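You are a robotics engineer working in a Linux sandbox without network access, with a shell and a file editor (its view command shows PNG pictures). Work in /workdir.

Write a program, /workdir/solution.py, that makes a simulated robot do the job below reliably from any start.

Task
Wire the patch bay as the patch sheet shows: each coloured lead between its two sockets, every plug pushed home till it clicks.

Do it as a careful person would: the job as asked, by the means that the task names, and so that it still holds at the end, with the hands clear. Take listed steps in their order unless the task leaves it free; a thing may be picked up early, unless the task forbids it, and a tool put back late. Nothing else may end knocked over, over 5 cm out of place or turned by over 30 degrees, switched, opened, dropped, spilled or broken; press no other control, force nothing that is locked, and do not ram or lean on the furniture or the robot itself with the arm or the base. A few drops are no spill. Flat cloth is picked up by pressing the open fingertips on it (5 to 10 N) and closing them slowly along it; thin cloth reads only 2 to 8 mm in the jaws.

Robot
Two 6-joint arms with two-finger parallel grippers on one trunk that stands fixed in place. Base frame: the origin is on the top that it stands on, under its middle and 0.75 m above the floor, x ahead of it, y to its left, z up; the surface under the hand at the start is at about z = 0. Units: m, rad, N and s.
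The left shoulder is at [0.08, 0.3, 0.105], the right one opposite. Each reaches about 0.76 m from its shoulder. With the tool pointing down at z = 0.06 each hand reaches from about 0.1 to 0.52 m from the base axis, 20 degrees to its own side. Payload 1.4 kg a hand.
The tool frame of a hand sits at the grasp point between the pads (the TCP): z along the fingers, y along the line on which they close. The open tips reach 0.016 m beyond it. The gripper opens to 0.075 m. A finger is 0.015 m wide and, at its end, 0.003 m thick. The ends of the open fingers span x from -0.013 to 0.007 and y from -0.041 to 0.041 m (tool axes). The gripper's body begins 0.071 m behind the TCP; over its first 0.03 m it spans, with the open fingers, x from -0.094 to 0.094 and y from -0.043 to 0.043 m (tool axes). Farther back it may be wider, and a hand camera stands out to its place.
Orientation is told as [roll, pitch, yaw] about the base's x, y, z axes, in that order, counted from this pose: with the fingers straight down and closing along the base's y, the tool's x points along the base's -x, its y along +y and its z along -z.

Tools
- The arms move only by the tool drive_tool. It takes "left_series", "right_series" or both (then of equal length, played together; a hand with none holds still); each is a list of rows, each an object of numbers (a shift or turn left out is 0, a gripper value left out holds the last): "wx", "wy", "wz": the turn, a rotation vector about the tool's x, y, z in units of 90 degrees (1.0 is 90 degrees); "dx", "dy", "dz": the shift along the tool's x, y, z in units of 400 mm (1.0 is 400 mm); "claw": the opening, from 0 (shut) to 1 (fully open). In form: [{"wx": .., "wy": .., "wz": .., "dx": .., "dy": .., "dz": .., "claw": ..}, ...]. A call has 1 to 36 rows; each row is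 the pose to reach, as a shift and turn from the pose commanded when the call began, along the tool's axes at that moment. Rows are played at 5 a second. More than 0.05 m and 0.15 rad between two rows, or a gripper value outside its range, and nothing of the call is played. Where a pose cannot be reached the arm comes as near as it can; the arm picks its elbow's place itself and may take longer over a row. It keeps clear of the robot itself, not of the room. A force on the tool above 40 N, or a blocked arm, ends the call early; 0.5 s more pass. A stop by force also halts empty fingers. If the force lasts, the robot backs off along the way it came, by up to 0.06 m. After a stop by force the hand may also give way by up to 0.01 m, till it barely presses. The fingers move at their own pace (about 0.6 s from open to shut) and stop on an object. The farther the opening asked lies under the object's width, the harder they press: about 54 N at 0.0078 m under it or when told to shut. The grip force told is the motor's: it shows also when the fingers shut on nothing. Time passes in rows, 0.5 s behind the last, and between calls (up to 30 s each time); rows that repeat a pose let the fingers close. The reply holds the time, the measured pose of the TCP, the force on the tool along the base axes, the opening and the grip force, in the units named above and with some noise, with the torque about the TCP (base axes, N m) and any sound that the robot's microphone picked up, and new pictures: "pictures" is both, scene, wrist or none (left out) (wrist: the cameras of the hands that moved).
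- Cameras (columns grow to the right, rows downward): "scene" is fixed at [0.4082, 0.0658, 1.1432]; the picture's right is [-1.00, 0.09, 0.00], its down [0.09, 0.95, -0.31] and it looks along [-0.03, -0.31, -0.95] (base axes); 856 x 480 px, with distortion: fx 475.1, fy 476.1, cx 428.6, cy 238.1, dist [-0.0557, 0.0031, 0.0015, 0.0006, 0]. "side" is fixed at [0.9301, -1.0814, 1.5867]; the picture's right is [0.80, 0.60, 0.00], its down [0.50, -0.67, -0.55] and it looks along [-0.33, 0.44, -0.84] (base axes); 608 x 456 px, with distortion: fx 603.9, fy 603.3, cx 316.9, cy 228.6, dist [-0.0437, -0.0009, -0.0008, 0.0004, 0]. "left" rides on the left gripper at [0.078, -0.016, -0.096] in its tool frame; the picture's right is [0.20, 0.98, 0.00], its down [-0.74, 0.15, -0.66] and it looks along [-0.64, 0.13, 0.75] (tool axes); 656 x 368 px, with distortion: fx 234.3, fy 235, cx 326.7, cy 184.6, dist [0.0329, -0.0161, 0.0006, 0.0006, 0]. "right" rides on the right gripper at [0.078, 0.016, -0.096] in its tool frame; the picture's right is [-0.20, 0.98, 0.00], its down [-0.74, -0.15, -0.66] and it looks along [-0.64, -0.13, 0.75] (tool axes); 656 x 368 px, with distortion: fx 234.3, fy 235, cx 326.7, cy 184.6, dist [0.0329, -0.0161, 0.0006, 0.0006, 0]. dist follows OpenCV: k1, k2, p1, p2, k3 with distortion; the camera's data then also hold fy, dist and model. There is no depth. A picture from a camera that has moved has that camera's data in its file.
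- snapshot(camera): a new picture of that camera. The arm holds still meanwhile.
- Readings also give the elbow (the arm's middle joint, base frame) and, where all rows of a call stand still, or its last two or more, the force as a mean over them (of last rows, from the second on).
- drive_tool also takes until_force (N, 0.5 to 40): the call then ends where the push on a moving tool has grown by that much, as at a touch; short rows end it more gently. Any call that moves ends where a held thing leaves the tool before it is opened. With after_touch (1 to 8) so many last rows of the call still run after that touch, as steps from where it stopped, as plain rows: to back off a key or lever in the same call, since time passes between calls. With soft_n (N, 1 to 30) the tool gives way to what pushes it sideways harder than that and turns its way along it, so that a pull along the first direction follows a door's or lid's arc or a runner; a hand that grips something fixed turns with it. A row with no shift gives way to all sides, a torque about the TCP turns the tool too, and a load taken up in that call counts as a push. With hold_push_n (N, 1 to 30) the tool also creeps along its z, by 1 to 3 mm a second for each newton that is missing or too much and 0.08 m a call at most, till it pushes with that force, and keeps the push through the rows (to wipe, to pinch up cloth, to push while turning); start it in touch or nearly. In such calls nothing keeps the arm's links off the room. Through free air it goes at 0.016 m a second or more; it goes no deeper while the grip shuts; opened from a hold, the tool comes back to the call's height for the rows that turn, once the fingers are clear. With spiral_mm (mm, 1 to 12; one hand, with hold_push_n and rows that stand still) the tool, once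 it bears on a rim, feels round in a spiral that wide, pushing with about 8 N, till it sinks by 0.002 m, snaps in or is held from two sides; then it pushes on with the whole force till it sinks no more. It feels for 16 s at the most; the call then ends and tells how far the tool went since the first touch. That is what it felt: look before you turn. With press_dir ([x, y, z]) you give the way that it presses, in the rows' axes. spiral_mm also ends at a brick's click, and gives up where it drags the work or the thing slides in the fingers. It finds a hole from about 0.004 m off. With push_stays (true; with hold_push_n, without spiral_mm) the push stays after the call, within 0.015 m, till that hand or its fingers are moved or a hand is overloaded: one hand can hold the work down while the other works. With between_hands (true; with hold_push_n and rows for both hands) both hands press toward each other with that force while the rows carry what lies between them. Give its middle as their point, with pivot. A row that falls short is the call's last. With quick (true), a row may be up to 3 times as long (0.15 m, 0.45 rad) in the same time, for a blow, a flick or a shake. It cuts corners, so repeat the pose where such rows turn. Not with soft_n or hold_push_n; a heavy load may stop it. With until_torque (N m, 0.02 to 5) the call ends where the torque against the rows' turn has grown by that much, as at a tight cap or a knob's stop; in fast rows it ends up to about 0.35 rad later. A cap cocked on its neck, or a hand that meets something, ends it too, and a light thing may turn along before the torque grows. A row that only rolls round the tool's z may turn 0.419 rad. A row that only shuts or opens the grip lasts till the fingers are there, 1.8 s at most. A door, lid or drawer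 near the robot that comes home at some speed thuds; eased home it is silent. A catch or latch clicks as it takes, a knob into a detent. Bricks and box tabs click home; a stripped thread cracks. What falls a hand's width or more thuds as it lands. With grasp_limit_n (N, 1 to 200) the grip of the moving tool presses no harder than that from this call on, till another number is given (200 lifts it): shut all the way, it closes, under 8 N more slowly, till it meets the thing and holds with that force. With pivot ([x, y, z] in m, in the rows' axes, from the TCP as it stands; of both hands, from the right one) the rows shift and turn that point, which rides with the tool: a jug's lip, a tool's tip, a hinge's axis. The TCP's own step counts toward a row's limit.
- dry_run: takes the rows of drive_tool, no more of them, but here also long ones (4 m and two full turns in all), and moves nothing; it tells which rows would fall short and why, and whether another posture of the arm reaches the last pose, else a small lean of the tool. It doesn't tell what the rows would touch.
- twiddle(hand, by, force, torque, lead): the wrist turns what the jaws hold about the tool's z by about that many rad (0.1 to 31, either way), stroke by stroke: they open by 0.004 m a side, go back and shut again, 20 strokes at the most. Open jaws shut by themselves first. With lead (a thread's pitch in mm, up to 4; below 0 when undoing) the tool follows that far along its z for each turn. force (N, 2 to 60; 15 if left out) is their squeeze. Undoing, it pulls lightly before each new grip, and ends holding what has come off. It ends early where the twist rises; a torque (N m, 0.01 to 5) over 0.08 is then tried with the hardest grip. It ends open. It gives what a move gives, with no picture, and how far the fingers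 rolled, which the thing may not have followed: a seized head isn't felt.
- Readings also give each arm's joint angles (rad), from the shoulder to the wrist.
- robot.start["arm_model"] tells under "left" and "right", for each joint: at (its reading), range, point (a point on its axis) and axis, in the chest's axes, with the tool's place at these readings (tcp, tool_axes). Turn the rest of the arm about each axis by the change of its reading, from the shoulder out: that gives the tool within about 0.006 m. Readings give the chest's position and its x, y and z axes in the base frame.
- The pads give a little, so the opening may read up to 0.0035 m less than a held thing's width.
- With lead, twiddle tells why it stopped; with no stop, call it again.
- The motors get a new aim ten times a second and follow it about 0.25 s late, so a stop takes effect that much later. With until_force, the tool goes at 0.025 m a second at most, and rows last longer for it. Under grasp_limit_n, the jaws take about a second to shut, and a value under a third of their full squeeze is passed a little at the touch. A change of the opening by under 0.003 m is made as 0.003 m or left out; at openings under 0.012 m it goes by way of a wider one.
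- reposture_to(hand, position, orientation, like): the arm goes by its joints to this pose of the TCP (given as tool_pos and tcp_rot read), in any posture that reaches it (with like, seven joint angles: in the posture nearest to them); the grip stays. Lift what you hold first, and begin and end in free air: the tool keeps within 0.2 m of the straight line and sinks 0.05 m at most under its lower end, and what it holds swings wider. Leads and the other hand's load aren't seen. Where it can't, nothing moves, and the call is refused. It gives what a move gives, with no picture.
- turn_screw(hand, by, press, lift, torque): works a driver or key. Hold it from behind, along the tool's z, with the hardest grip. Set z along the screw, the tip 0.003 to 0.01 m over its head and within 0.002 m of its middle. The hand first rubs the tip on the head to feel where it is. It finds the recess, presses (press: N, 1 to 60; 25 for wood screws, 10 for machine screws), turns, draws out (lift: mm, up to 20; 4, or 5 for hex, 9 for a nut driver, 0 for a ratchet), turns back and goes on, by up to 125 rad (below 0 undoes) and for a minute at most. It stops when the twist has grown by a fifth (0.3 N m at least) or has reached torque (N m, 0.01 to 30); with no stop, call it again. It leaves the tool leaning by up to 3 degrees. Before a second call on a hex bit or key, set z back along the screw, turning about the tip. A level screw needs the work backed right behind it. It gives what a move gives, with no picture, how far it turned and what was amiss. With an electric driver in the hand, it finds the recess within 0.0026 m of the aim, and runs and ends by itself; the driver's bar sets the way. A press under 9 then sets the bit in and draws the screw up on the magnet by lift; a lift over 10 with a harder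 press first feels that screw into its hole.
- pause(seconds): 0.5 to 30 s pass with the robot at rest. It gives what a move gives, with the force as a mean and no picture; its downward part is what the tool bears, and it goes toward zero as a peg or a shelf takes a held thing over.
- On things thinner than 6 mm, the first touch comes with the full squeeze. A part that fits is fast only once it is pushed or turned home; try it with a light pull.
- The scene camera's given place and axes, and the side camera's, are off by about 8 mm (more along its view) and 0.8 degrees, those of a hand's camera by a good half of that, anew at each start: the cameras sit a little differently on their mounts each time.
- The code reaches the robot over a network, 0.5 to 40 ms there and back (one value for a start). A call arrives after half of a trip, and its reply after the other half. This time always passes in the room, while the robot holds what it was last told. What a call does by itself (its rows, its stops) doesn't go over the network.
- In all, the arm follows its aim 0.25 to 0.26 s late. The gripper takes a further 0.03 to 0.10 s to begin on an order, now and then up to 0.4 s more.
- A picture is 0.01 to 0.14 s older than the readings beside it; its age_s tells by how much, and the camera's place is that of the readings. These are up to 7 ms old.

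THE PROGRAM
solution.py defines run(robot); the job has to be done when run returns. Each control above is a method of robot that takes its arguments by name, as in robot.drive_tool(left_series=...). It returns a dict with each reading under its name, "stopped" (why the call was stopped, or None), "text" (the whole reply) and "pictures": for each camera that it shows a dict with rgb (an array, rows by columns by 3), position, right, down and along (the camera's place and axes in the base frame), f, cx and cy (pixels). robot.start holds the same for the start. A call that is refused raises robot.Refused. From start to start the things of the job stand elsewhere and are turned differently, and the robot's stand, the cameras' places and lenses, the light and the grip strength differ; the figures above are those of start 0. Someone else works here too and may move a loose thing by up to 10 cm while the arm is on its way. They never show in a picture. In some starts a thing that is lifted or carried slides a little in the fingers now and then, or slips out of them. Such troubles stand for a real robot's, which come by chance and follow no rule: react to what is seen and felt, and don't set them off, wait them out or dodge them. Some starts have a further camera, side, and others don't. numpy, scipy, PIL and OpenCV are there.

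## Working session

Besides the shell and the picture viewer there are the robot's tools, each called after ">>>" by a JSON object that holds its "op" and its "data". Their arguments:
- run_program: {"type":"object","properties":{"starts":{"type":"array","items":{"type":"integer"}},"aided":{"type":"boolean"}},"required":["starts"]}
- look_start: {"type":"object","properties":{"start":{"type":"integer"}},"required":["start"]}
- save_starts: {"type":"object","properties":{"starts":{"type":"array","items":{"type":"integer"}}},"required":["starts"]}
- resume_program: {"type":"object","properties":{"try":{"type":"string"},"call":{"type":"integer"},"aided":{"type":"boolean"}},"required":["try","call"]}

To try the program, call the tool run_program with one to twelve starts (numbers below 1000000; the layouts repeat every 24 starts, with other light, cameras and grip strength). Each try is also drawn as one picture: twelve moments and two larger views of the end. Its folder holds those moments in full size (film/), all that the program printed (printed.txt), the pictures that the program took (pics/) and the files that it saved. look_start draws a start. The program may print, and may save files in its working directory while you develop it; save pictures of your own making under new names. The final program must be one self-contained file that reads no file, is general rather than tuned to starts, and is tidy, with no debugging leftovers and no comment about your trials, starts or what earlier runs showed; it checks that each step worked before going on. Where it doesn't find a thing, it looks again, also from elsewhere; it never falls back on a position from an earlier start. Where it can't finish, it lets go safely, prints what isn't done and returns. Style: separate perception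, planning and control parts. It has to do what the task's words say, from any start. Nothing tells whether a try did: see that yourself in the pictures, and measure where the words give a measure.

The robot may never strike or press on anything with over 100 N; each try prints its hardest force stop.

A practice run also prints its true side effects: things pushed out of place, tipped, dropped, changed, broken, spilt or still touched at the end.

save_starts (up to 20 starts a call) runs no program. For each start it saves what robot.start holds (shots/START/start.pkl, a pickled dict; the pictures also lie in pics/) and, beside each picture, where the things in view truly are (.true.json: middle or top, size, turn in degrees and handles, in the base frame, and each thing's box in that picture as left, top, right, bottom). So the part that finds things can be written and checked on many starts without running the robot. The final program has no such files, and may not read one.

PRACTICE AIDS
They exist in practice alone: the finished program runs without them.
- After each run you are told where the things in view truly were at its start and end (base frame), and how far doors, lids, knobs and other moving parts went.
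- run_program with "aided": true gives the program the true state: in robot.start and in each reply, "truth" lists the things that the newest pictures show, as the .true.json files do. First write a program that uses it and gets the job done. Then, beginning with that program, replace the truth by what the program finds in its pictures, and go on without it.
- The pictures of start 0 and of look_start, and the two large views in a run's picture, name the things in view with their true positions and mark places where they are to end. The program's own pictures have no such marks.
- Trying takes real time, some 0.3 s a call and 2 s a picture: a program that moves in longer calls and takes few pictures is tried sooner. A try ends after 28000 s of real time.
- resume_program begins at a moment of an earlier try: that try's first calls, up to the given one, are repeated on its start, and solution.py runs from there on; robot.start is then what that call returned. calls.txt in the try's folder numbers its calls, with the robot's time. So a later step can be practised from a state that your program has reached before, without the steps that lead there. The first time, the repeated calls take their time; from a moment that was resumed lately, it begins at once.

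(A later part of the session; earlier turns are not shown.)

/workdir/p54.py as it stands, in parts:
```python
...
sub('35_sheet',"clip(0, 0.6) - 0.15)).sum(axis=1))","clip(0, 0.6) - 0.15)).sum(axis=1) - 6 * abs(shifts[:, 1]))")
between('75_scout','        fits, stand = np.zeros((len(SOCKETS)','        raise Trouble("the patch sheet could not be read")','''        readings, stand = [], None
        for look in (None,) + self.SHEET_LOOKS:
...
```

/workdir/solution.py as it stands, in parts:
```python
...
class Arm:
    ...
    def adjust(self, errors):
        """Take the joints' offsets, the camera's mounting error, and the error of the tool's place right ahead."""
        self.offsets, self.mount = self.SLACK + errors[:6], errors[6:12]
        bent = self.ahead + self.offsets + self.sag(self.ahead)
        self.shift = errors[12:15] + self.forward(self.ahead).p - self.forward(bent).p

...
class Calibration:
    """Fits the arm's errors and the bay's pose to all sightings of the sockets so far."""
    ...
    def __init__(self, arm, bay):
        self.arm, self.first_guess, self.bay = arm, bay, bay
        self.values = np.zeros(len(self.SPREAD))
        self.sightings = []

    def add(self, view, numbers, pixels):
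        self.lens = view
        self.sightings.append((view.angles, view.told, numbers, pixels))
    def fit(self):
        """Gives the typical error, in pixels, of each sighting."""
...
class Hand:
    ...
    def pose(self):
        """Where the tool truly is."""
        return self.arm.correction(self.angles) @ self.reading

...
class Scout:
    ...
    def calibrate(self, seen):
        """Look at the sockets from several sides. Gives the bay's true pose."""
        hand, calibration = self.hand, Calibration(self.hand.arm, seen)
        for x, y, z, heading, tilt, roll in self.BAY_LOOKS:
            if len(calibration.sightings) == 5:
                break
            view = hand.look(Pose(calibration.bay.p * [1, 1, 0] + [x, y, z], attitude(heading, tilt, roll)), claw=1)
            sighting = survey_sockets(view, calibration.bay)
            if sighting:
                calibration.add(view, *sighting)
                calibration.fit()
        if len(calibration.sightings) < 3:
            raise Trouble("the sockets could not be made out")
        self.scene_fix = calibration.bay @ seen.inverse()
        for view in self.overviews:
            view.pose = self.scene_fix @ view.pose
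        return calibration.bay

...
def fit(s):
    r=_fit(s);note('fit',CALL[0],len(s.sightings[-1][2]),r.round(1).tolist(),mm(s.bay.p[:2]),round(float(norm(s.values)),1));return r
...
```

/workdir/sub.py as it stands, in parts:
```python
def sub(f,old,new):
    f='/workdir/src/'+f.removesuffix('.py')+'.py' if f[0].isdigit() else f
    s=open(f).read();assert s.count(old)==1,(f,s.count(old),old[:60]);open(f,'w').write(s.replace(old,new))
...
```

```bash
cd /workdir && cat > p69.py <<'EOF'
from sub import *
sub('75_scout','''        """Look at the sockets from several sides. Gives the bay's true pose."""''','''        """Look at the sockets from several sides, starting afresh where the views disagree. Gives the bay's true pose."""''')
sub('75_scout','''                calibration.fit()
''','''                if calibration.fit().max() > 3:
                    calibration = Calibration(hand.arm, seen)
''')
sub('50_arm','''        self.sightings = []

''','''        self.sightings = []
        arm.adjust(self.values[:15])

''')
EOF
python3 p69.py; python3 build.py final; cp solution.py final_064_untested.py; cp -r src src_064; cat src/80_picker.py src/85_fitter.py
```

```text
undefined: []
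# =============================================================================
# Control: taking a lead off the table
# =============================================================================

SLACK, NARROW, AJAR, WIDE = 0.24, 0.33, 0.38, 0.42
CARRY_HEIGHT = 0.335


def holds_barrel(hand):
    return 0.011 < hand.width < 0.0148


def hoisting(hand, room, held):
    """Poses that lift the held plug till its partner hangs clear above the other leads."""
    return carrying(room, hand.aim, held, hand.aim.to_world(held.tip), (0.14, 0.24, CARRY_HEIGHT))


class Picker:
    """Takes one plug of a lead and lifts it upright, with the other one hanging beside it."""

    def __init__(self, hand, room, scout):
        self.hand, self.room, self.scout = hand, room, scout
        self.planner = TablePlanner(room)
        self.clutter = None
        self.tried, self.last_seen = Counter(), {}

    def take(self, colour):
        """Lift a lead by a plug. Gives that plug in the tool's frame, and the side on which its partner hangs.

        Holds that have been tried on this lead before are the less likely to be chosen again.
        """
        hand, tried = self.hand, self.tried
        for _ in range(7):
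            plugs, self.clutter = self.scout.find_lead(self.room, self.planner, colour, self.last_seen.get(colour, []))
            sides = sides_of(plugs)
            holds = [(plug, place, 30 * (side < 0) + 120 * (place != GRIP_PLACE) - 100 * place + 100 * tried[colour, side, place])
                     for plug, side in zip(plugs, sides) for place in (GRIP_PLACE,) + CABLE_PLACES]
            grasp = self.planner.grasp(holds, plugs, self.clutter)
            if grasp is None:
                raise Trouble(f"the {colour} lead lies out of reach")
            side = sides[plugs.index(grasp.plug)]
            tried[colour, side, grasp.place] += 1
            held = self.pinch(colour, grasp)
            if held is not None and (grasp.place != GRIP_PLACE or held.axis[0] < 0):
                self.drag(held, side, 0.08)
            elif held is not None and (held := self.stand_up(colour, held, side)):
                side = self.hoist(colour, held, side, [hand.seen])
                if holds_barrel(hand):
                    return held, side
            self.leave(colour)
        raise Trouble(f"the {colour} lead could not be picked up")

    def hoist(self, colour, held, side, views):
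        """Lift the lead clear. Tells on which side the free plug hangs, from a new view, the given ones and the expected side."""
        view = self.hand.look(*hoisting(self.hand, self.room, held), step=0.035, calm=True)
        return hanging_side([*views, view], colour, held, side)

    def pinch(self, colour, grasp):
        """Close the fingers on a lying lead, after a close look. Gives its plug in the tool's frame, or None."""
        hand, planner = self.hand, self.planner
        for _ in range(3):
            before = grasp
            if norm(hand.aim.to_world(PAD) - grasp.spot) > 0.05:
                travel(hand, self.room, planner.steepest(grasp.spot + 0.06 * UP, grasp.heading, grasp.tilt), claw=AJAR)
            view = hand.look(planner.steepest(grasp.spot + 0.022 * UP, grasp.heading, grasp.tilt), step=0.02, claw=AJAR)
            plugs = self.close_look(view, colour, grasp.plug)
            grasp = plugs and planner.grasp([(plugs[0], grasp.place, 0)], plugs, self.clutter, grasp.heading)
            if not grasp:
                return None
            if norm(grasp.spot - before.spot) < 0.015 and abs(wrapped(grasp.heading - before.heading)) < 15:
                break
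        self.settle(on_table(grasp.spot, grasp.heading, grasp.tilt), 0.012)
        hand.move(claw=0, rest=2)
        caught = holds_barrel(hand) if grasp.place == GRIP_PLACE else 0.002 < hand.width < 0.0075
        return self.in_jaws(grasp.plug) if caught else None

    def settle(self, goal, height):
        """Bring the fingertips down on the table at the goal, from that height."""
        hand = self.hand
        aim = goal.shifted(np.clip(hand.aim.p - hand.pose.p, -0.003, 0.003) * [1, 1, 0])
        hand.move(aim.shifted(height * UP), aim.shifted(-0.002 * UP), step=0.008, rest=1)
        error = np.clip(goal.to_world(PAD) - hand.pose.to_world(PAD), -0.012, 0.012) * [1, 1, 0]
        if norm(error) > 0.005:
            hand.move(hand.aim.shifted(error + 0.006 * UP), hand.aim.shifted(error), rest=1)

    def in_jaws(self, plug):
        """A lying plug in the tool's frame, as it sits once the jaws have shut on it."""
        held = plug.moved(on_table(self.hand.pose.to_world(PAD), *stance_of(self.hand.pose)).inverse())
        return Plug(held.middle * [1, 0, 1], held.axis * [1, 0, 1])

    def close_look(self, view, colour, expected):
        """The plug that lies about as expected, then its partner if that shows close by."""
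        place = expected.at(GRIP_PLACE)
        plugs = [plug for plug in lying_plugs(view, colour, place[:2], (0.03, 0.03), 0.0) if plug.score > 0.6]
        plugs.sort(key=lambda plug: 25 * norm(plug.at(GRIP_PLACE) - place) + norm(plug.axis - expected.axis) - plug.score)
        if not plugs or norm(plugs[0].at(GRIP_PLACE) - place) > 0.035 or plugs[0].axis @ expected.axis < 0.6:
            return []
        plugs = plugs[:1] + [plug for plug in plugs[1:2] if plug.score > 0.7]
        self.room.blank_out(view)
        blank_out_hand(view, self.hand.width)
        self.clutter.update(view, plugs, 0.25)
        return plugs

    def stand_up(self, colour, held, side):
        """Drag the plug in the jaws to where it is clear and can be held steeply, and stand it up. Gives it as it sits, or None."""
        hand = self.hand
        for attempt in range(4):
            plug = held.moved(hand.pose)
            crossed = attempt < 2 and self.clutter.gaps(lead_marks(plug.at(GRIP_PLACE), -plug.axis, side))[6:].min() < 0.002
            raising = 48 < upright_tilt(held) < 60.5 and not crossed and self.planner.raising(hand.pose, held, side)
            if raising:
                way = [hand.pose.shifted(0.002 * UP), hand.pose.shifted(0.008 * UP), *raising]
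                view = hand.look(*way[1:], step=0.02, angle_step=0.1)
                if not holds_barrel(hand):
                    return None
                tipped = Plug.through(held.at(GRIP_PLACE), GRIP_PLACE, turn(np.radians([0, 25, 0])) @ held.axis)
                held, tipped = (held_plug([view], colour, guess, 0.004) for guess in (held, tipped))
                held = tipped if tipped.score > held.score + 0.03 else held
                if abs((PAD - held.middle) @ held.axis - GRIP_PLACE) < 0.012 and 42 < upright_tilt(held) < 62:
                    return held
                hand.move(*way[::-1], step=0.02, angle_step=0.1)
            elif not self.drag(held, side, 0.08 if crossed else 0.02):
                return None
            if not (held := self.swivel(colour, held, bool(raising) and upright_tilt(held) > 66)):
                return None
        return None

    def drag(self, held, side, least):
        """Drag the held lead toward a stage. Tells whether it came along."""
        hand = self.hand
        path = self.planner.drag(hand.pose, held.moved(hand.pose), side, self.clutter, least)
        if path:
            hand.move(*(pose.shifted(0.009 * UP) for pose in [hand.pose] + path), path[-1].shifted(0.002 * UP),
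                      step=0.015, angle_step=0.08)
        return bool(path) and hand.width > 0.002

    def swivel(self, colour, held, tipped):
        """Slacken the grip on the lying plug, tilt the hand back round it, and grip again. Gives the plug as it sits, or None.

        A plug that a kink in its cable has tipped up is pressed flat with the fingertips first.
        """
        hand, (heading, _) = self.hand, stance_of(self.hand.pose)
        plug = held.moved(hand.pose)
        plug = Plug.through(plug.at(GRIP_PLACE) * [1, 1, 0] + BARREL_RADIUS * UP, GRIP_PLACE, plug.axis * [1, 1, 0])
        _, tilt = stance_of(self.planner.steepest(plug.at(GRIP_PLACE), heading, STEEP))
        hand.move(claw=SLACK, rest=1)
        if tipped:
            hand.move(on_table(plug.at(-0.008), heading, tilt).shifted(0.035 * UP), step=0.015)
            hand.move(claw=0.1, rest=1)
            hand.move(hand.aim.shifted(-0.029 * UP), step=0.008, rest=1)
        view = hand.look(on_table(plug.at(GRIP_PLACE), heading, tilt).shifted(0.003 * UP), step=0.015, angle_step=0.12, claw=SLACK)
        for seen in self.close_look(view, colour, plug):
            if abs(view.tool.to_own(seen.at(GRIP_PLACE))[1]) < 0.006:
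                plug = seen
        self.settle(on_table(plug.at(GRIP_PLACE), heading, tilt), 0.002)
        hand.move(claw=0, rest=2)
        return self.in_jaws(plug) if holds_barrel(hand) else None

    def let_go(self):
        """Open the fingers, and rise from the table."""
        hand = self.hand
        hand.move(claw=AJAR, rest=1)
        heading, tilt = stance_of(hand.aim)
        place = hand.aim.to_world(PAD)
        if place[2] < 0.05:
            hand.move(*(self.planner.steepest(place * [1, 1, 0] + height * UP, heading, tilt) for height in (0.03, 0.07)), step=0.025)

    def leave(self, colour):
        """Let go of a lead on the table, and note where."""
        self.last_seen[colour] = [self.hand.pose.to_world(PAD) * [1, 1, 0]]
        self.let_go()

    def lay_down(self, colour, held, side):
        """Put the hanging lead back on the table."""
        hand, way = self.hand, self.planner.laying(held, side, self.clutter)
        if way is None:
            raise Trouble("there is no room on the table to lay a lead down")
        hand.move(*carrying(self.room, way[0], held, way[0].to_world(held.tip), (0.17, 0.24, CARRY_HEIGHT))[::-1], step=0.03, calm=True)
        hand.move(*way, step=0.02, angle_step=0.1)
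        self.leave(colour)


# =============================================================================
# Control: plugs and sockets
# =============================================================================

# Where the tip of a lead's free plug hangs from the held one (ahead, aside), and how far from it that plug stands upright.
HANGING_APART, STANDING_APART = np.array([0.005, 0.045]), 0.057
PRESS_TILT = 15.0


class Fitter:
    """Sets held plugs into sockets, takes upright ones, and presses them home."""

    # How far cables may keep the hand off its aim: while it sets a plug in, and while it reaches for one.
    MOST_DRAG, MOST_BRUSH = 0.032, 0.014
    LANDINGS = 8

    def __init__(self, hand, room):
        self.hand, self.room = hand, room
        self.filled = {}
        self.home = set()
        self.full_width, self.boot_hold = 0.0, BOOT + 0.0015

    def look(self, *goals, **options):
        """A picture whose pose is corrected by the empty sockets in it."""
        view = self.hand.look(*goals, **options)
        fix_view(view, self.room.bay, self.empty())
        return view

    def empty(self):
        return [number for number in range(len(SOCKETS)) if number not in self.filled]

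    def check_held(self, colour):
        if not holds_barrel(self.hand):
            raise Trouble(f"the {colour} plug slipped from the fingers")

    def check_seated(self, colour, number):
        """After a grip at a socket has failed, see in the last picture whether the plug is there at all."""
        view, room = self.hand.seen, self.room
        if seated_plug([view], colour, room.holes[number]).score < 0.6 and len(spot_sockets(view, room.bay, 0.004, [number])[0]):
            del self.filled[number]
            raise Trouble(f"the {colour} plug has come out of its socket")

    def upright(self, held, place, heading):
        return tool_at(held.tip, place, heading, upright_tilt(held))

    def land(self, colour, held, number, beside, heading, side):
        """Lower the lead so that its free plug drops into the socket beside, and bring the held one just over its own socket.

        After a miss the lead is lifted and set down anew. Gives the held plug as it sits now, and the free plug or None.
        """
        hand, (hole, spot) = self.hand, self.room.holes[[number, beside]]
        axes = ahead(heading + np.array([0, 90 * side]))
        place = spot - HANGING_APART @ axes
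        top, *descent = descending(self.room, held, place, heading)
        way, descent = [top], [pose.shifted(-place) for pose in descent]
        guesses = cycle(np.array([(-0.02, 0.012), (-0.012, -0.028), (0.032, 0.016)]) @ axes)
        for attempt in range(self.LANDINGS):
            hand.move(*way, descent[0].shifted(place), step=0.025, calm=True, rest=1)
            self.check_held(colour)
            self.full_width = hand.width
            view = self.look(*(pose.shifted(place) for pose in descent[1:]), step=0.02, angle_step=0.08, calm=True)
            free = self.find_standing(view, colour, spot, 0.035, place, 0.93)
            last = attempt == self.LANDINGS - 1
            if last or not free or will_stand(free, spot, hole, attempt):
                view = self.look(self.upright(held, place + 0.02 * UP, heading), self.upright(held, hole + 0.012 * UP, heading), step=0.012)
                self.check_held(colour)
                held, free = held_plug([view], colour, held, 0.004), self.find_standing(view, colour, spot, 0.035, hole, 0.93)
                if last or free and will_stand(free, spot, hole, attempt):
                    return held, free
            way = [descent[1].shifted(place)]
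            place = within_play(self.room, place + (landing_shift(free, spot) if free else next(guesses)), hole)

    def find_standing(self, view, colour, spot, reach, shun, least):
        """The plug that rests on the bay or in a socket round the spot, other than that over shun, if it scores enough."""
        plugs = []
        for reach, most_lean, enough in ((reach, 30, 1.1), (0.06, 65, least)):
            plugs += [plug for plug in standing_plugs(view, colour, spot, reach, self.room.holes[self.empty()], most_lean)
                      if norm((plug.middle - shun)[:2]) > 0.018]
            best = max(plugs, key=lambda plug: plug.score, default=None)
            if best and best.score > enough - 0.07 * (enough < 1 and norm((best.tip - spot)[:2]) < 0.005):
                return best
        return None

    def find_free(self, view, colour, near, hole):
        """The plug that stands near a point, beside its partner in the hole, if it is upright enough to be taken."""
        plug = self.find_standing(view, colour, near, 0.02, hole, 0.88)
        return plug if plug and within_lean(plug, 36) else None

    def step_back(self, colour, free, hole):
        """Back off from the plug just seated in the hole. Gives its partner as it stands now, or None if that has fallen."""
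        views = self.hand.seen, self.look(self.behind(self.hand.aim, 0.028), step=0.02)
        return self.find_free(views[1], colour, free.tip, hole) or self.find_free(views[0], colour, free.tip, hole)

    def seat(self, colour, held, number, heading):
        """Set the held plug into the socket, as far as its first catch, and let go. Gives it as it sits, or None."""
        hand, hole = self.hand, self.room.holes[number]
        axes, misses, drift = ahead(heading + np.array([0, 90])), [], np.zeros(2)
        for _ in range(14):
            held, tip = self.align(colour, held, hole + (likeliest_hole(misses) - drift) @ axes, heading)
            height = tip[2] - hole[2]
            if hand.held_back(self.MOST_DRAG) or abs(height) > 0.014:
                break
            top, start = hand.aim, hand.pose.to_world(held.tip)
            depth = self.push_in(held, height, heading)
            if depth > 0.006:
                gripped = holds_barrel(hand)
                hand.move(hand.pose, step=0.02)
                plug = seated_plug([self.look(claw=NARROW)], colour, hole)
                if not gripped and plug.score < 0.7:
                    raise Trouble(f"the {colour} plug slipped from the fingers")
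                self.filled[number] = colour
                return plug
            self.check_held(colour)
            slide = axes @ (hand.pose.to_world(held.tip) - start)
            misses.append(axes @ (tip - hole) + slide)
            drift += 0.5 * (slide - drift)
            hand.move(top.shifted(0.005 * UP), step=0.01)
        return None

    def push_in(self, held, height, heading):
        """Lower the held plug with a growing push, rocking it where it binds. Gives how deep it went."""
        hand = self.hand
        top, start, sunk = hand.aim, hand.pose.to_world(held.tip)[2], 0.003
        mouth, axes = held.at(TIP - 0.005), ahead(heading + np.array([90, 0]))
        for force, rocks in ((1.5, 0), (2.0, 0), (4.0, 0), (6.0, 0), (6.0, 4), (7.0, 7)):
            goal = top.shifted(-(sunk + 0.005) * UP)
            leans = np.radians(rocks) * np.array([[1, 0], [-1, 0], [0, 0.5], [0, -0.5], [0, 0]] if rocks else [[0, 0]])
            goals = [Pose.placing(mouth, goal.to_world(mouth), turn(lean @ axes) @ goal.R) for lean in leans]
            hand.move(*(hand.arm.braced(goal, held.tip, -force * UP) for goal in goals), step=0.007, angle_step=0.05, rest=1)
            sunk = start - hand.pose.to_world(held.tip)[2]
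            depth = sunk - height - 0.0005 * force
            if depth > 0.0155 or force > 1.5 and depth < 0.003:
                break
        return depth

    def align(self, colour, held, target, heading):
        """Bring the held plug's tip just over the target. Gives the plug, and where its tip is."""
        hand, views = self.hand, []
        goal = self.upright(held, target + 0.008 * UP, heading)
        for attempt in range(7):
            views.append(self.look(goal, step=0.008))
            self.check_held(colour)
            held = held_plug(views[-3:], colour, held, 0.003 if attempt else 0.004)
            plug = held.moved(views[-1].tool)
            error = target + 0.004 * UP - plug.tip
            aligned = norm(error[:2]) < 0.0008 + 0.0002 * attempt and abs(error[2]) < 0.005 and plug.lean < 2.5 + attempt
            if aligned or hand.held_back(self.MOST_DRAG):
                break
            righting = np.cross(plug.axis, -UP) * (plug.lean > 1.5)
            goal = Pose.placing(held.tip, hand.aim.to_world(held.tip) + error, turn(righting) @ hand.aim.R)
        return held, plug.tip

    def take_upright(self, plug, heading, find, claw, again):
        """Take a plug that stands about as given; find(view) tells how it does. Gives it in the tool's frame, or None.

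        When it is tried again, the camera looks from higher up and the fingers go in farther.
        """
        hand = self.hand
        for _ in range(3):
            way = square_way(hand.aim, self.behind(grasp_pose(plug, heading), 0.032 + 0.01 * again, 15 * again), heading)
            view = self.look(*way[1:], step=0.02, claw=claw)
            if hand.held_back(self.MOST_BRUSH):
                hand.move(*way[-2::-1], step=0.02)
                return None
            before, plug = plug, find(view)
            if plug is None:
                return None
            if norm(plug.at(-0.017) - before.at(-0.017)) < 0.012:
                break
        goal = grasp_pose(plug, heading).shifted(hand.pose.p - view.tool.p + 0.004 * again * ahead(heading))
        hand.move(goal, step=0.012, rest=1)
        if not hand.held_back(self.MOST_BRUSH):
            if norm(goal.p - hand.pose.p) > 0.004:
                hand.move(hand.aim.shifted(goal.p - hand.pose.p), step=0.01, rest=1)
            guess = plug.moved(hand.pose.shifted(view.tool.p - view.reckoned.p).inverse())
            hand.move(claw=0, rest=2)
            if 0.008 < hand.width < self.full_width - 0.0005:
                hand.move(claw=SLACK, rest=1)
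                hand.move(hand.aim.shifted(0.005 * ahead(heading)), rest=1)
                hand.move(claw=0, rest=2)
            if holds_barrel(hand):
                return Plug(guess.middle * [1, 0, 1], guess.axis * [1, 0, 1])
            hand.move(claw=claw, rest=1)
        hand.move(way[-1], step=0.02)
        return None

    def behind(self, pose, distance, nod=0):
        """The pose drawn back and a little up, with the camera raised by nod degrees, or more where it is too near the robot."""
        heading, _ = stance_of(pose)
        place = pose.to_world(PAD) - distance * ahead(heading) + 0.008 * UP
        poses = Pose.placing(PAD, place, turn(np.radians(np.arange(nod, 45, 3))[:, None] * ahead(heading + 90)) @ pose.R)
        gaps = np.minimum(self.room.clearance(poses), 0.004)
        return poses[int(gaps.argmax())]

    def back_off(self):
        self.hand.move(self.behind(self.hand.aim, 0.028), step=0.02)

    def withdraw(self, number):
        """Get clear of the plug in a socket, and rise behind it.

        The front corner of a finger may have passed through a loop of cable, so it is first lowered and drawn back.
        """
        hand = self.hand
        (heading, tilt), foot = stance_of(hand.aim), self.room.holes[number] * [1, 1, 0]
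        stations = ((np.interp(tilt, [15, 50], [-0.03, 0.004]), 0.178, min(tilt, 26)), (0.03, 0.178, 26), (0.03, 0.27, 33))
        hand.move(*(stance_near(self.room, CORNER, foot - back * ahead(heading) + height * UP, heading, slant)
                    for back, height, slant in stations), step=0.025)

    def draw_out(self, colour, held):
        """Lift the held plug till its tip is clear of the bay's top."""
        hand, start = self.hand, self.hand.pose
        goal = start.shifted((BAY_HEIGHT + 0.014 - start.to_world(held.tip)[2]) * UP)
        for force in (0.0, 6.0, 12.0):
            hand.move(hand.arm.braced(goal, held.tip, force * UP), step=0.012)
            self.check_held(colour)
            if hand.pose.to_world(held.tip)[2] > BAY_HEIGHT + 0.003:
                return
        raise Trouble(f"the {colour} plug would not come out")

    def press(self, colour, number, plug, heading):
        """Push the plug in a socket home, coming from above and going back there. Tells whether it clicked."""
        hand, hole = self.hand, self.room.holes[number]
        hand.move(tool_at(FINGERTIP, hole * [1, 1, 0] + 0.14 * UP, heading, PRESS_TILT), step=0.025, claw=AJAR)
        for _ in range(2):
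            if number not in self.home and self.take_boot(colour, hole, plug, heading):
                self.bear_down(number)
        self.withdraw(number)
        return number in self.home

    def bear_down(self, number):
        """Push on the shoulder of the plug whose boot is in the fingers, harder and harder till it clicks."""
        hand = self.hand
        top, hand.heard = hand.pose, ""
        for force in (6, 14, 19, 24):
            sunk = top.p[2] - hand.pose.p[2]
            hand.move(hand.arm.braced(top.shifted(-(sunk + 0.004) * UP), FINGERTIP, -force * UP), step=0.012, rest=1)
            if "snap" in hand.heard:
                self.home.add(number)
                break
        hand.move(hand.pose, step=0.02)
        hand.move(claw=NARROW, rest=1, grasp_limit_n=200)

    def take_boot(self, colour, hole, plug, heading):
        """Close the fingertips lightly on the boot of a plug in a socket, and stand it straight."""
        hand = self.hand
        view = self.look(tool_at(FINGERTIP, plug.at(self.boot_hold), heading, PRESS_TILT), step=0.015, claw=NARROW)
        for _ in range(3):
            seen = seated_plug([view], colour, hole)
            plug = seen if seen.score > 0.6 else plug
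            for _ in range(2):
                error = plug.at(self.boot_hold) - view.tool.to_world(FINGERTIP)
                if norm(error) > 0.0016 and norm(hand.aim.p - hand.pose.p) < 0.018:
                    view = self.look(hand.aim.shifted(error))
            hand.move(claw=0, rest=2, grasp_limit_n=6)
            if 0.0055 < hand.width < 0.0108:
                if plug.lean > 2.5:
                    hand.move(hand.aim.shifted((hole - plug.at(BOOT)) * [1, 1, 0]), rest=1)
                return True
            self.boot_hold = np.clip(self.boot_hold + (-0.0025 if hand.width > 0.008 else 0.0025), BOOT_END, SHOULDER)
            view = self.look(claw=NARROW, grasp_limit_n=200)
        return False

    def leave(self):
        """Rise till the fingertips are above the loops."""
        heading, _ = stance_of(self.hand.aim)
        place = self.hand.aim.to_world(PAD) * [1, 1, 0] - 0.01 * ahead(heading) + 0.23 * UP
        self.hand.move(stance_near(self.room, PAD, place, heading, 30.0), step=0.03)
```

```bash
cd /workdir && cat src/65_wiring.py; ls runs | grep -E "start(7|31|2407|3007|4807|7207)$"; cat runs/060_start7207/printed.txt; cat pf.py pg.py pv.py tt.sh
```

```text
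# =============================================================================
# Planning: the order of the work, and moves over the bay
# =============================================================================

ROW = 6
USUAL_HEADING = -44.0


def parking_of(wiring):
    """For each colour, in the order of the work, the near socket from which its lead crosses no other."""
    return {colour: number for number, colour in enumerate(sorted(wiring, key=lambda colour: max(wiring[colour])))}


def due_for_pressing(wiring, filled, number):
    """Whether the plug in a socket is where it belongs, and is to be pressed home now.

    A loop that crosses another one leans, and the hand may fold it over when it presses the near plug.
    That would bar the way to other plugs, so such a plug waits till none is left to be moved.
    """
    near, far = sorted(wiring[filled[number]])
    crossing = any((other - near) * (max(wiring[colour]) - far) < 0 for other, colour in filled.items() if other < ROW)
    astray = any(other not in wiring[colour] for other, colour in filled.items())
    return number == far or number == near and not (crossing and astray)


def next_step(wiring, filled, home, left_out):
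    """What to do next, as (verb, colour, sockets), or None when all is done but the leads that are left out.

    A lead can't be lowered across another one. So all leads are first set in side by side, each with one
    plug in its far socket, and then the near plugs, which the hand gets at freely, change places.
    """
    seated = Counter(filled.values())
    for number, colour in filled.items():
        if seated[colour] == 1:
            return "retrieve", colour, (number,)
    for number, colour in filled.items():
        if number not in home and due_for_pressing(wiring, filled, number):
            return "press", colour, (number,)
        if number >= ROW and number not in wiring[colour]:
            return "shift", colour, (number, max(wiring[colour]))
    for colour, park in parking_of(wiring).items():
        if not seated[colour] and colour not in left_out:
            return "bring", colour, (park, max(wiring[colour]))
    astray = [number for number in sorted(filled, reverse=True) if number not in wiring[filled[number]]]
    spare = [number for number in range(ROW) if number not in filled]
    for number in astray:
        if min(wiring[filled[number]]) in spare:
            return "shift", filled[number], (number, min(wiring[filled[number]]))
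    return ("shift", filled[astray[0]], (astray[0], spare[0])) if astray else None


def best_heading(room, place, taken):
    """The heading near the usual one that holds an upright plug at a place clear of the room and the taken sockets."""
    headings = np.arange(-62.0, -9.0, 2.0)
    clear = room.clearance(tool_at(PAD, place * [1, 1, 0] + 0.1 * UP, headings, 53.0))
    others = room.holes[list(taken)] - place
    behind, aside = -ahead(headings) @ others.T, abs(ahead(headings + 90) @ others.T)
    half_width = np.interp(behind, [-0.012, 0.05, 0.06], [0.01, 0.027, 0.045])
    apart = np.hypot(np.maximum(aside - half_width, 0), np.maximum(-behind - 0.012, 0)) - BARREL_RADIUS
    merit = np.minimum(clear, 0.015) + np.minimum(apart.min(axis=1, initial=1.0), 0.016) - 0.00015 * abs(headings - USUAL_HEADING)
    return headings[merit.argmax()]


def descending(room, held, place, heading):
    """Poses that lower the held plug toward a place on the bay. In the last the hand nods, to show where its partner's tip is."""
    low, pivot = tool_at(held.tip, place + 0.035 * UP, heading, upright_tilt(held)), held.at(-0.06)
    high = carrying(room, low, held, place, (place[2] + 0.125, place[2] + 0.175, CARRY_HEIGHT))
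    return [*high[::-1], low, tool_at(pivot, low.to_world(pivot) - 0.007 * UP, heading, upright_tilt(held) - 12)]


def within_play(room, place, hole):
    """The place, or the nearest from which the held plug can be moved over the hole and the arm isn't cramped."""
    place = hole + (place - hole) * min(1, 0.06 / norm(place - hole))
    return place + max(0, -0.045 - room.bay.to_own(place)[0]) * room.bay.R[:, 0]


def rests_in(plug, hole):
    return norm((plug.tip - hole)[:2]) < 0.006 and plug.tip[2] < hole[2] - 0.002


def within_lean(plug, most):
    """Whether a standing plug leans no more than that. One whose tip is caught in a socket may lean farther."""
    return plug.lean < most + 18 * (plug.tip[2] < BAY_HEIGHT - 0.002)


def will_stand(plug, hole, partner, misses):
    """Whether a plug that was to drop into the hole can be left so. After some misses it may stand upright, clear of its partner."""
    return rests_in(plug, hole) or plug.lean < 4 * (misses - 1) and norm((plug.at(GRIP_PLACE) - partner)[:2]) > 0.028


def landing_shift(plug, hole):
    """How far to move a lead whose plug has missed the hole. A tip that meets the socket's nut slides off it outward."""
    miss = (hole - plug.tip) * [1, 1, 0]
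    return miss * np.interp(norm(miss), [0.011, 0.025], [0.62, 0.95])


def ahead_of(plug, hole, heading):
    """By how many degrees a standing plug lies ahead of abreast with the hole, and to which side of it."""
    apart = plug.at(GRIP_PLACE) - hole
    aside = apart @ ahead(heading + 90)
    return np.degrees(np.arctan2(apart @ ahead(heading), abs(aside))), np.sign(aside)


def facing_heading(room, plug, hole, heading):
    """The heading near the given one from which the hand meets the loop between a standing plug and a hole squarely enough.

    Else the leading edge of a finger runs into the loop. None if the arm can't turn so far.
    """
    skew, side = ahead_of(plug, hole, heading)
    turns = np.arange(0.0, 61.0, 3.0)
    turns = turns[skew - turns < 33]
    poses = tool_at(PAD, plug.at(GRIP_PLACE) - 0.02 * ahead(heading - side * turns), heading - side * turns, 50.0)
    best = room.choose(poses, abs(skew - turns - 15) / 10, 0.004, 0.03)
    return None if best is None else heading - side * turns[best]


def likeliest_hole(misses):
    """Where to try a plug next, (ahead, left) of the hole as it is seen, when it has met the top at these places.

    The hand's camera judges poorly how far ahead the plug's tip is.
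    """
    places = grid_of(np.arange(-12, 13), np.arange(-6, 7)) * 0.0005

    def caught(tries):
        return np.exp(-(norm(places - tries[:, None]) / 0.0016) ** 4)
    chance = np.exp(-0.5 * np.square(norm(places / [0.0028, 0.0011]))) * np.prod(1 - 0.9 * caught(np.reshape(misses, (-1, 2))), axis=0)
    return places[(caught(places) @ chance).argmax()]


def square_way(start, goal, heading):
    """Poses from the start to the goal that go sideways while they are farthest back along the heading."""
    along = (goal.to_world(PAD) - start.to_world(PAD)) @ ahead(heading)
    corner = goal.shifted(-along * ahead(heading)) if along > 0 else start.shifted(along * ahead(heading))
    return [start, corner, goal] if abs(along) > 0.008 else [start, goal]


def leans_of(plug, heading):
    """By how many degrees a standing plug's boot leans ahead, and to the right."""
    return np.degrees([np.arctan2(-plug.axis @ ahead(heading), -plug.axis[2]), np.arcsin(plug.axis @ ahead(heading + 90))])


def grasp_pose(plug, heading):
    """The pose that takes a standing plug by its barrel from behind, with the hand as far from its cable as may be."""
    forward, sideways = leans_of(plug, heading)
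    tilt = np.clip(52 - forward, min(38, 59 - forward), 56)
    roll = np.sign(sideways) * np.clip(abs(sideways) - 12, 0, 22)
    R = attitude(heading, tilt)
    R = turn(np.radians(roll) * (R @ [-np.cos(np.radians(tilt + forward)), 0, np.sin(np.radians(tilt + forward))])) @ R
    return Pose.placing(PAD - [0, 0, 0.005], plug.at(GRIP_PLACE), R)


def stance_near(room, point, place, heading, tilt):
    """The reachable, clear pose that comes nearest to having that point of the tool at the place, so turned."""
    tries = grid_of(np.arange(0, 37, 4.0), np.arange(-12, 37, 4.0), np.arange(-24, 25, 3.0))
    poses = tool_at(point, place + tries[:, :1] / 1000 * ahead(heading), heading + tries[:, 1], tilt + tries[:, 2])
    return room.best_of(poses, abs(tries) @ [1.0, 0.8, 0.7] / 6, 0.002)


def way_round(room, start, goal, taken):
    """Places for a plug's tip from over one near socket toward another, round the taken ones between them."""
    holes = room.holes[[start, goal]]
    if not any(min(start, goal) < number < max(start, goal) for number in taken):
        return []
    out = -0.032 * room.bay.R[:, 0] + 0.05 * UP
    return [holes[0] + share * (holes[1] - holes[0]) + out for share in (0.15, 0.5, 0.85)] + [holes[1] + 0.03 * UP]


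def lookouts(room):
    """Poses between the robot and the bay, clear of the loops, from which the hand's camera sees the plugs."""
    return [stance_near(room, PAD, room.bay.to_world([-0.09, aside, height]), heading, 35.0)
            for aside, height, heading in ((-0.08, 0.13, -15.0), (0.0, 0.14, -10.0), (0.09, 0.11, -10.0))]


024_start7
034_start7
035_start7
038_start31
039_start31
043_start2407
052_start3007
053_start4807
054_start4807
055_start4807
056_start4807
057_start4807
058_start4807
059_start4807
060_start7207
Setback: the white lead would not stand on the bay
Setback: the white lead would not stand on the bay
Setback: the white lead could not be picked up
Setback: the white plug slipped from the fingers
Setback: the white lead was not found on the table
Setback: the orange plug could not be taken out of its socket
Setback: the orange plug could not be taken out of its socket
Not done: the leads that aren't home are white.
# pf.py run from to [step] -> v/a.png from the pics folder of a final run
import sys,glob,cv2,numpy as np,json,re
from zp import mont
d=sys.argv[1];fs=sorted(glob.glob(f'runs/{d}/pics/*_right.png'),key=lambda f:int(f.split('/')[-1].split('_')[0]))
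if ',' in sys.argv[2]: 
    ks=list(map(int,sys.argv[2].strip(',').split(',')));fs=[f for f in fs if int(f.split('/')[-1].split('_')[0]) in ks];st=1
else:
    a,b=int(sys.argv[2]),int(sys.argv[3]);st=int(sys.argv[4]) if len(sys.argv)>4 else 1
    fs=[f for f in fs if a<=int(f.split('/')[-1].split('_')[0])<=b][::st]
ims=[];lab=[]
for f in fs:
    im=cv2.imread(f)[::-1,::-1][40:,150:550];ims.append((255*(im/255.)**0.6).astype(np.uint8));lab.append(f.split('/')[-1].split('_')[0])
cv2.imwrite('v/a.png',mont(ims,min(len(ims),4),1,lab));print(len(ims))
# pg.py run k,k,k -> full upright wrist pictures
import sys,glob,cv2,numpy as np
from zp import mont
d=sys.argv[1];ks=list(map(int,sys.argv[2].split(',')));ims=[]
for k in ks:
    f=glob.glob(f'runs/{d}/pics/{k:03d}_*.png')[0];im=cv2.imread(f)
    if 'right' in f: im=im[::-1,::-1]
    else: im=cv2.resize(im[100:330,430:840],(656,368))
    ims.append((255*(im/255.)**0.6).astype(np.uint8))
cv2.imwrite('v/a.png',mont(ims,min(len(ims),3),1,list(map(str,ks))))
# pv.py run:call,call,... [run:call,...]  -> v/a.png, wrist pictures turned upright and brightened
from zp import *
ims=[];lab=[];crop='full' not in sys.argv
for a in sys.argv[1:]:
    if ':' not in a: continue
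    d,ks=a.split(':');L=load(d)
    for k in map(int,ks.split(',')):
        while "right" not in L.get(k,{}).get("pictures",{}): k-=1
        r=L[k];cam='right' if 'right' in r['pictures'] else list(r['pictures'])[0]
        im=pic(r,cam)['rgb'][...,::-1]
        if cam=='right':
            im=im[::-1,::-1]
            if crop: im=im[40:,150:550]
        ims.append((255*(im/255.)**0.6).astype(np.uint8));lab.append(f'{d[9:]}:{k}')
cv2.imwrite('v/a.png',mont(ims,min(len(ims),4 if crop else 2),1,lab))
python3 tr.py $1 $2 $3 "${4:-.}" | sed 's/err \[[^]]*\] tip \[[^]]*\] [0-9]*deg;*//g; s/standing_plugs/sp/; s/lying_plugs/lp/; s/  */ /g' | cut -c1-${5:-150}
```

```bash
cd /workdir && ls runs/060_start7207/ runs/059_start4807; cat runs/059_start4807/printed.txt | cut -c1-170 | head -120; cat e24.py | head -80
```

```text
runs/059_start4807:
calls.txt
ck_0204_347.9_0.2592_-0.2235.pkl
ck_0265_514.5_0.1884_-0.1380.pkl
film
film.png
log.pkl
pics
printed.txt
solution.py
trace.txt

runs/060_start7207/:
calls.txt
film
film.png
pics
printed.txt
solution.py
resume 053_start4807/ck_0203_347.1_0.2592_-0.2235.pkl 0.0
261 Setback: the white lead would not stand on the bay ; bwh 514 ; left ['yellow', 'orange', 'purple', 'blue', 'white']
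cpu 19
def main(robot):
    if robot.start['clock']>0: job,i=restore(robot);JOB[0]=job
    else:
        job=JOB[0]=Job(robot);record(robot.start);job.survey();i=0
        say('bay',mm(job.room.bay.p,1),'sheet corner',mm(job.room.stand.to_world([0,0.17,0])),job.wiring)
    adv=Job.advance;I=[i]
    def advance(job):
        job.hand.move();checkpoint(job,I[0]);I[0]+=1;step=next_step(job.wiring,job.fitter.filled,job.fitter.home,job.left_out)
        if I[0]>LAST: raise KeyboardInterrupt
        r=adv(job)
        if step: note(step[0][0]+step[1][:2],f"{job.hand.reply['clock']:.0f}")
        return r
    Job.advance=advance
    try: job.work()
    except KeyboardInterrupt: pass
    job.rest();note('left',job.unfinished())
LAST=40
```

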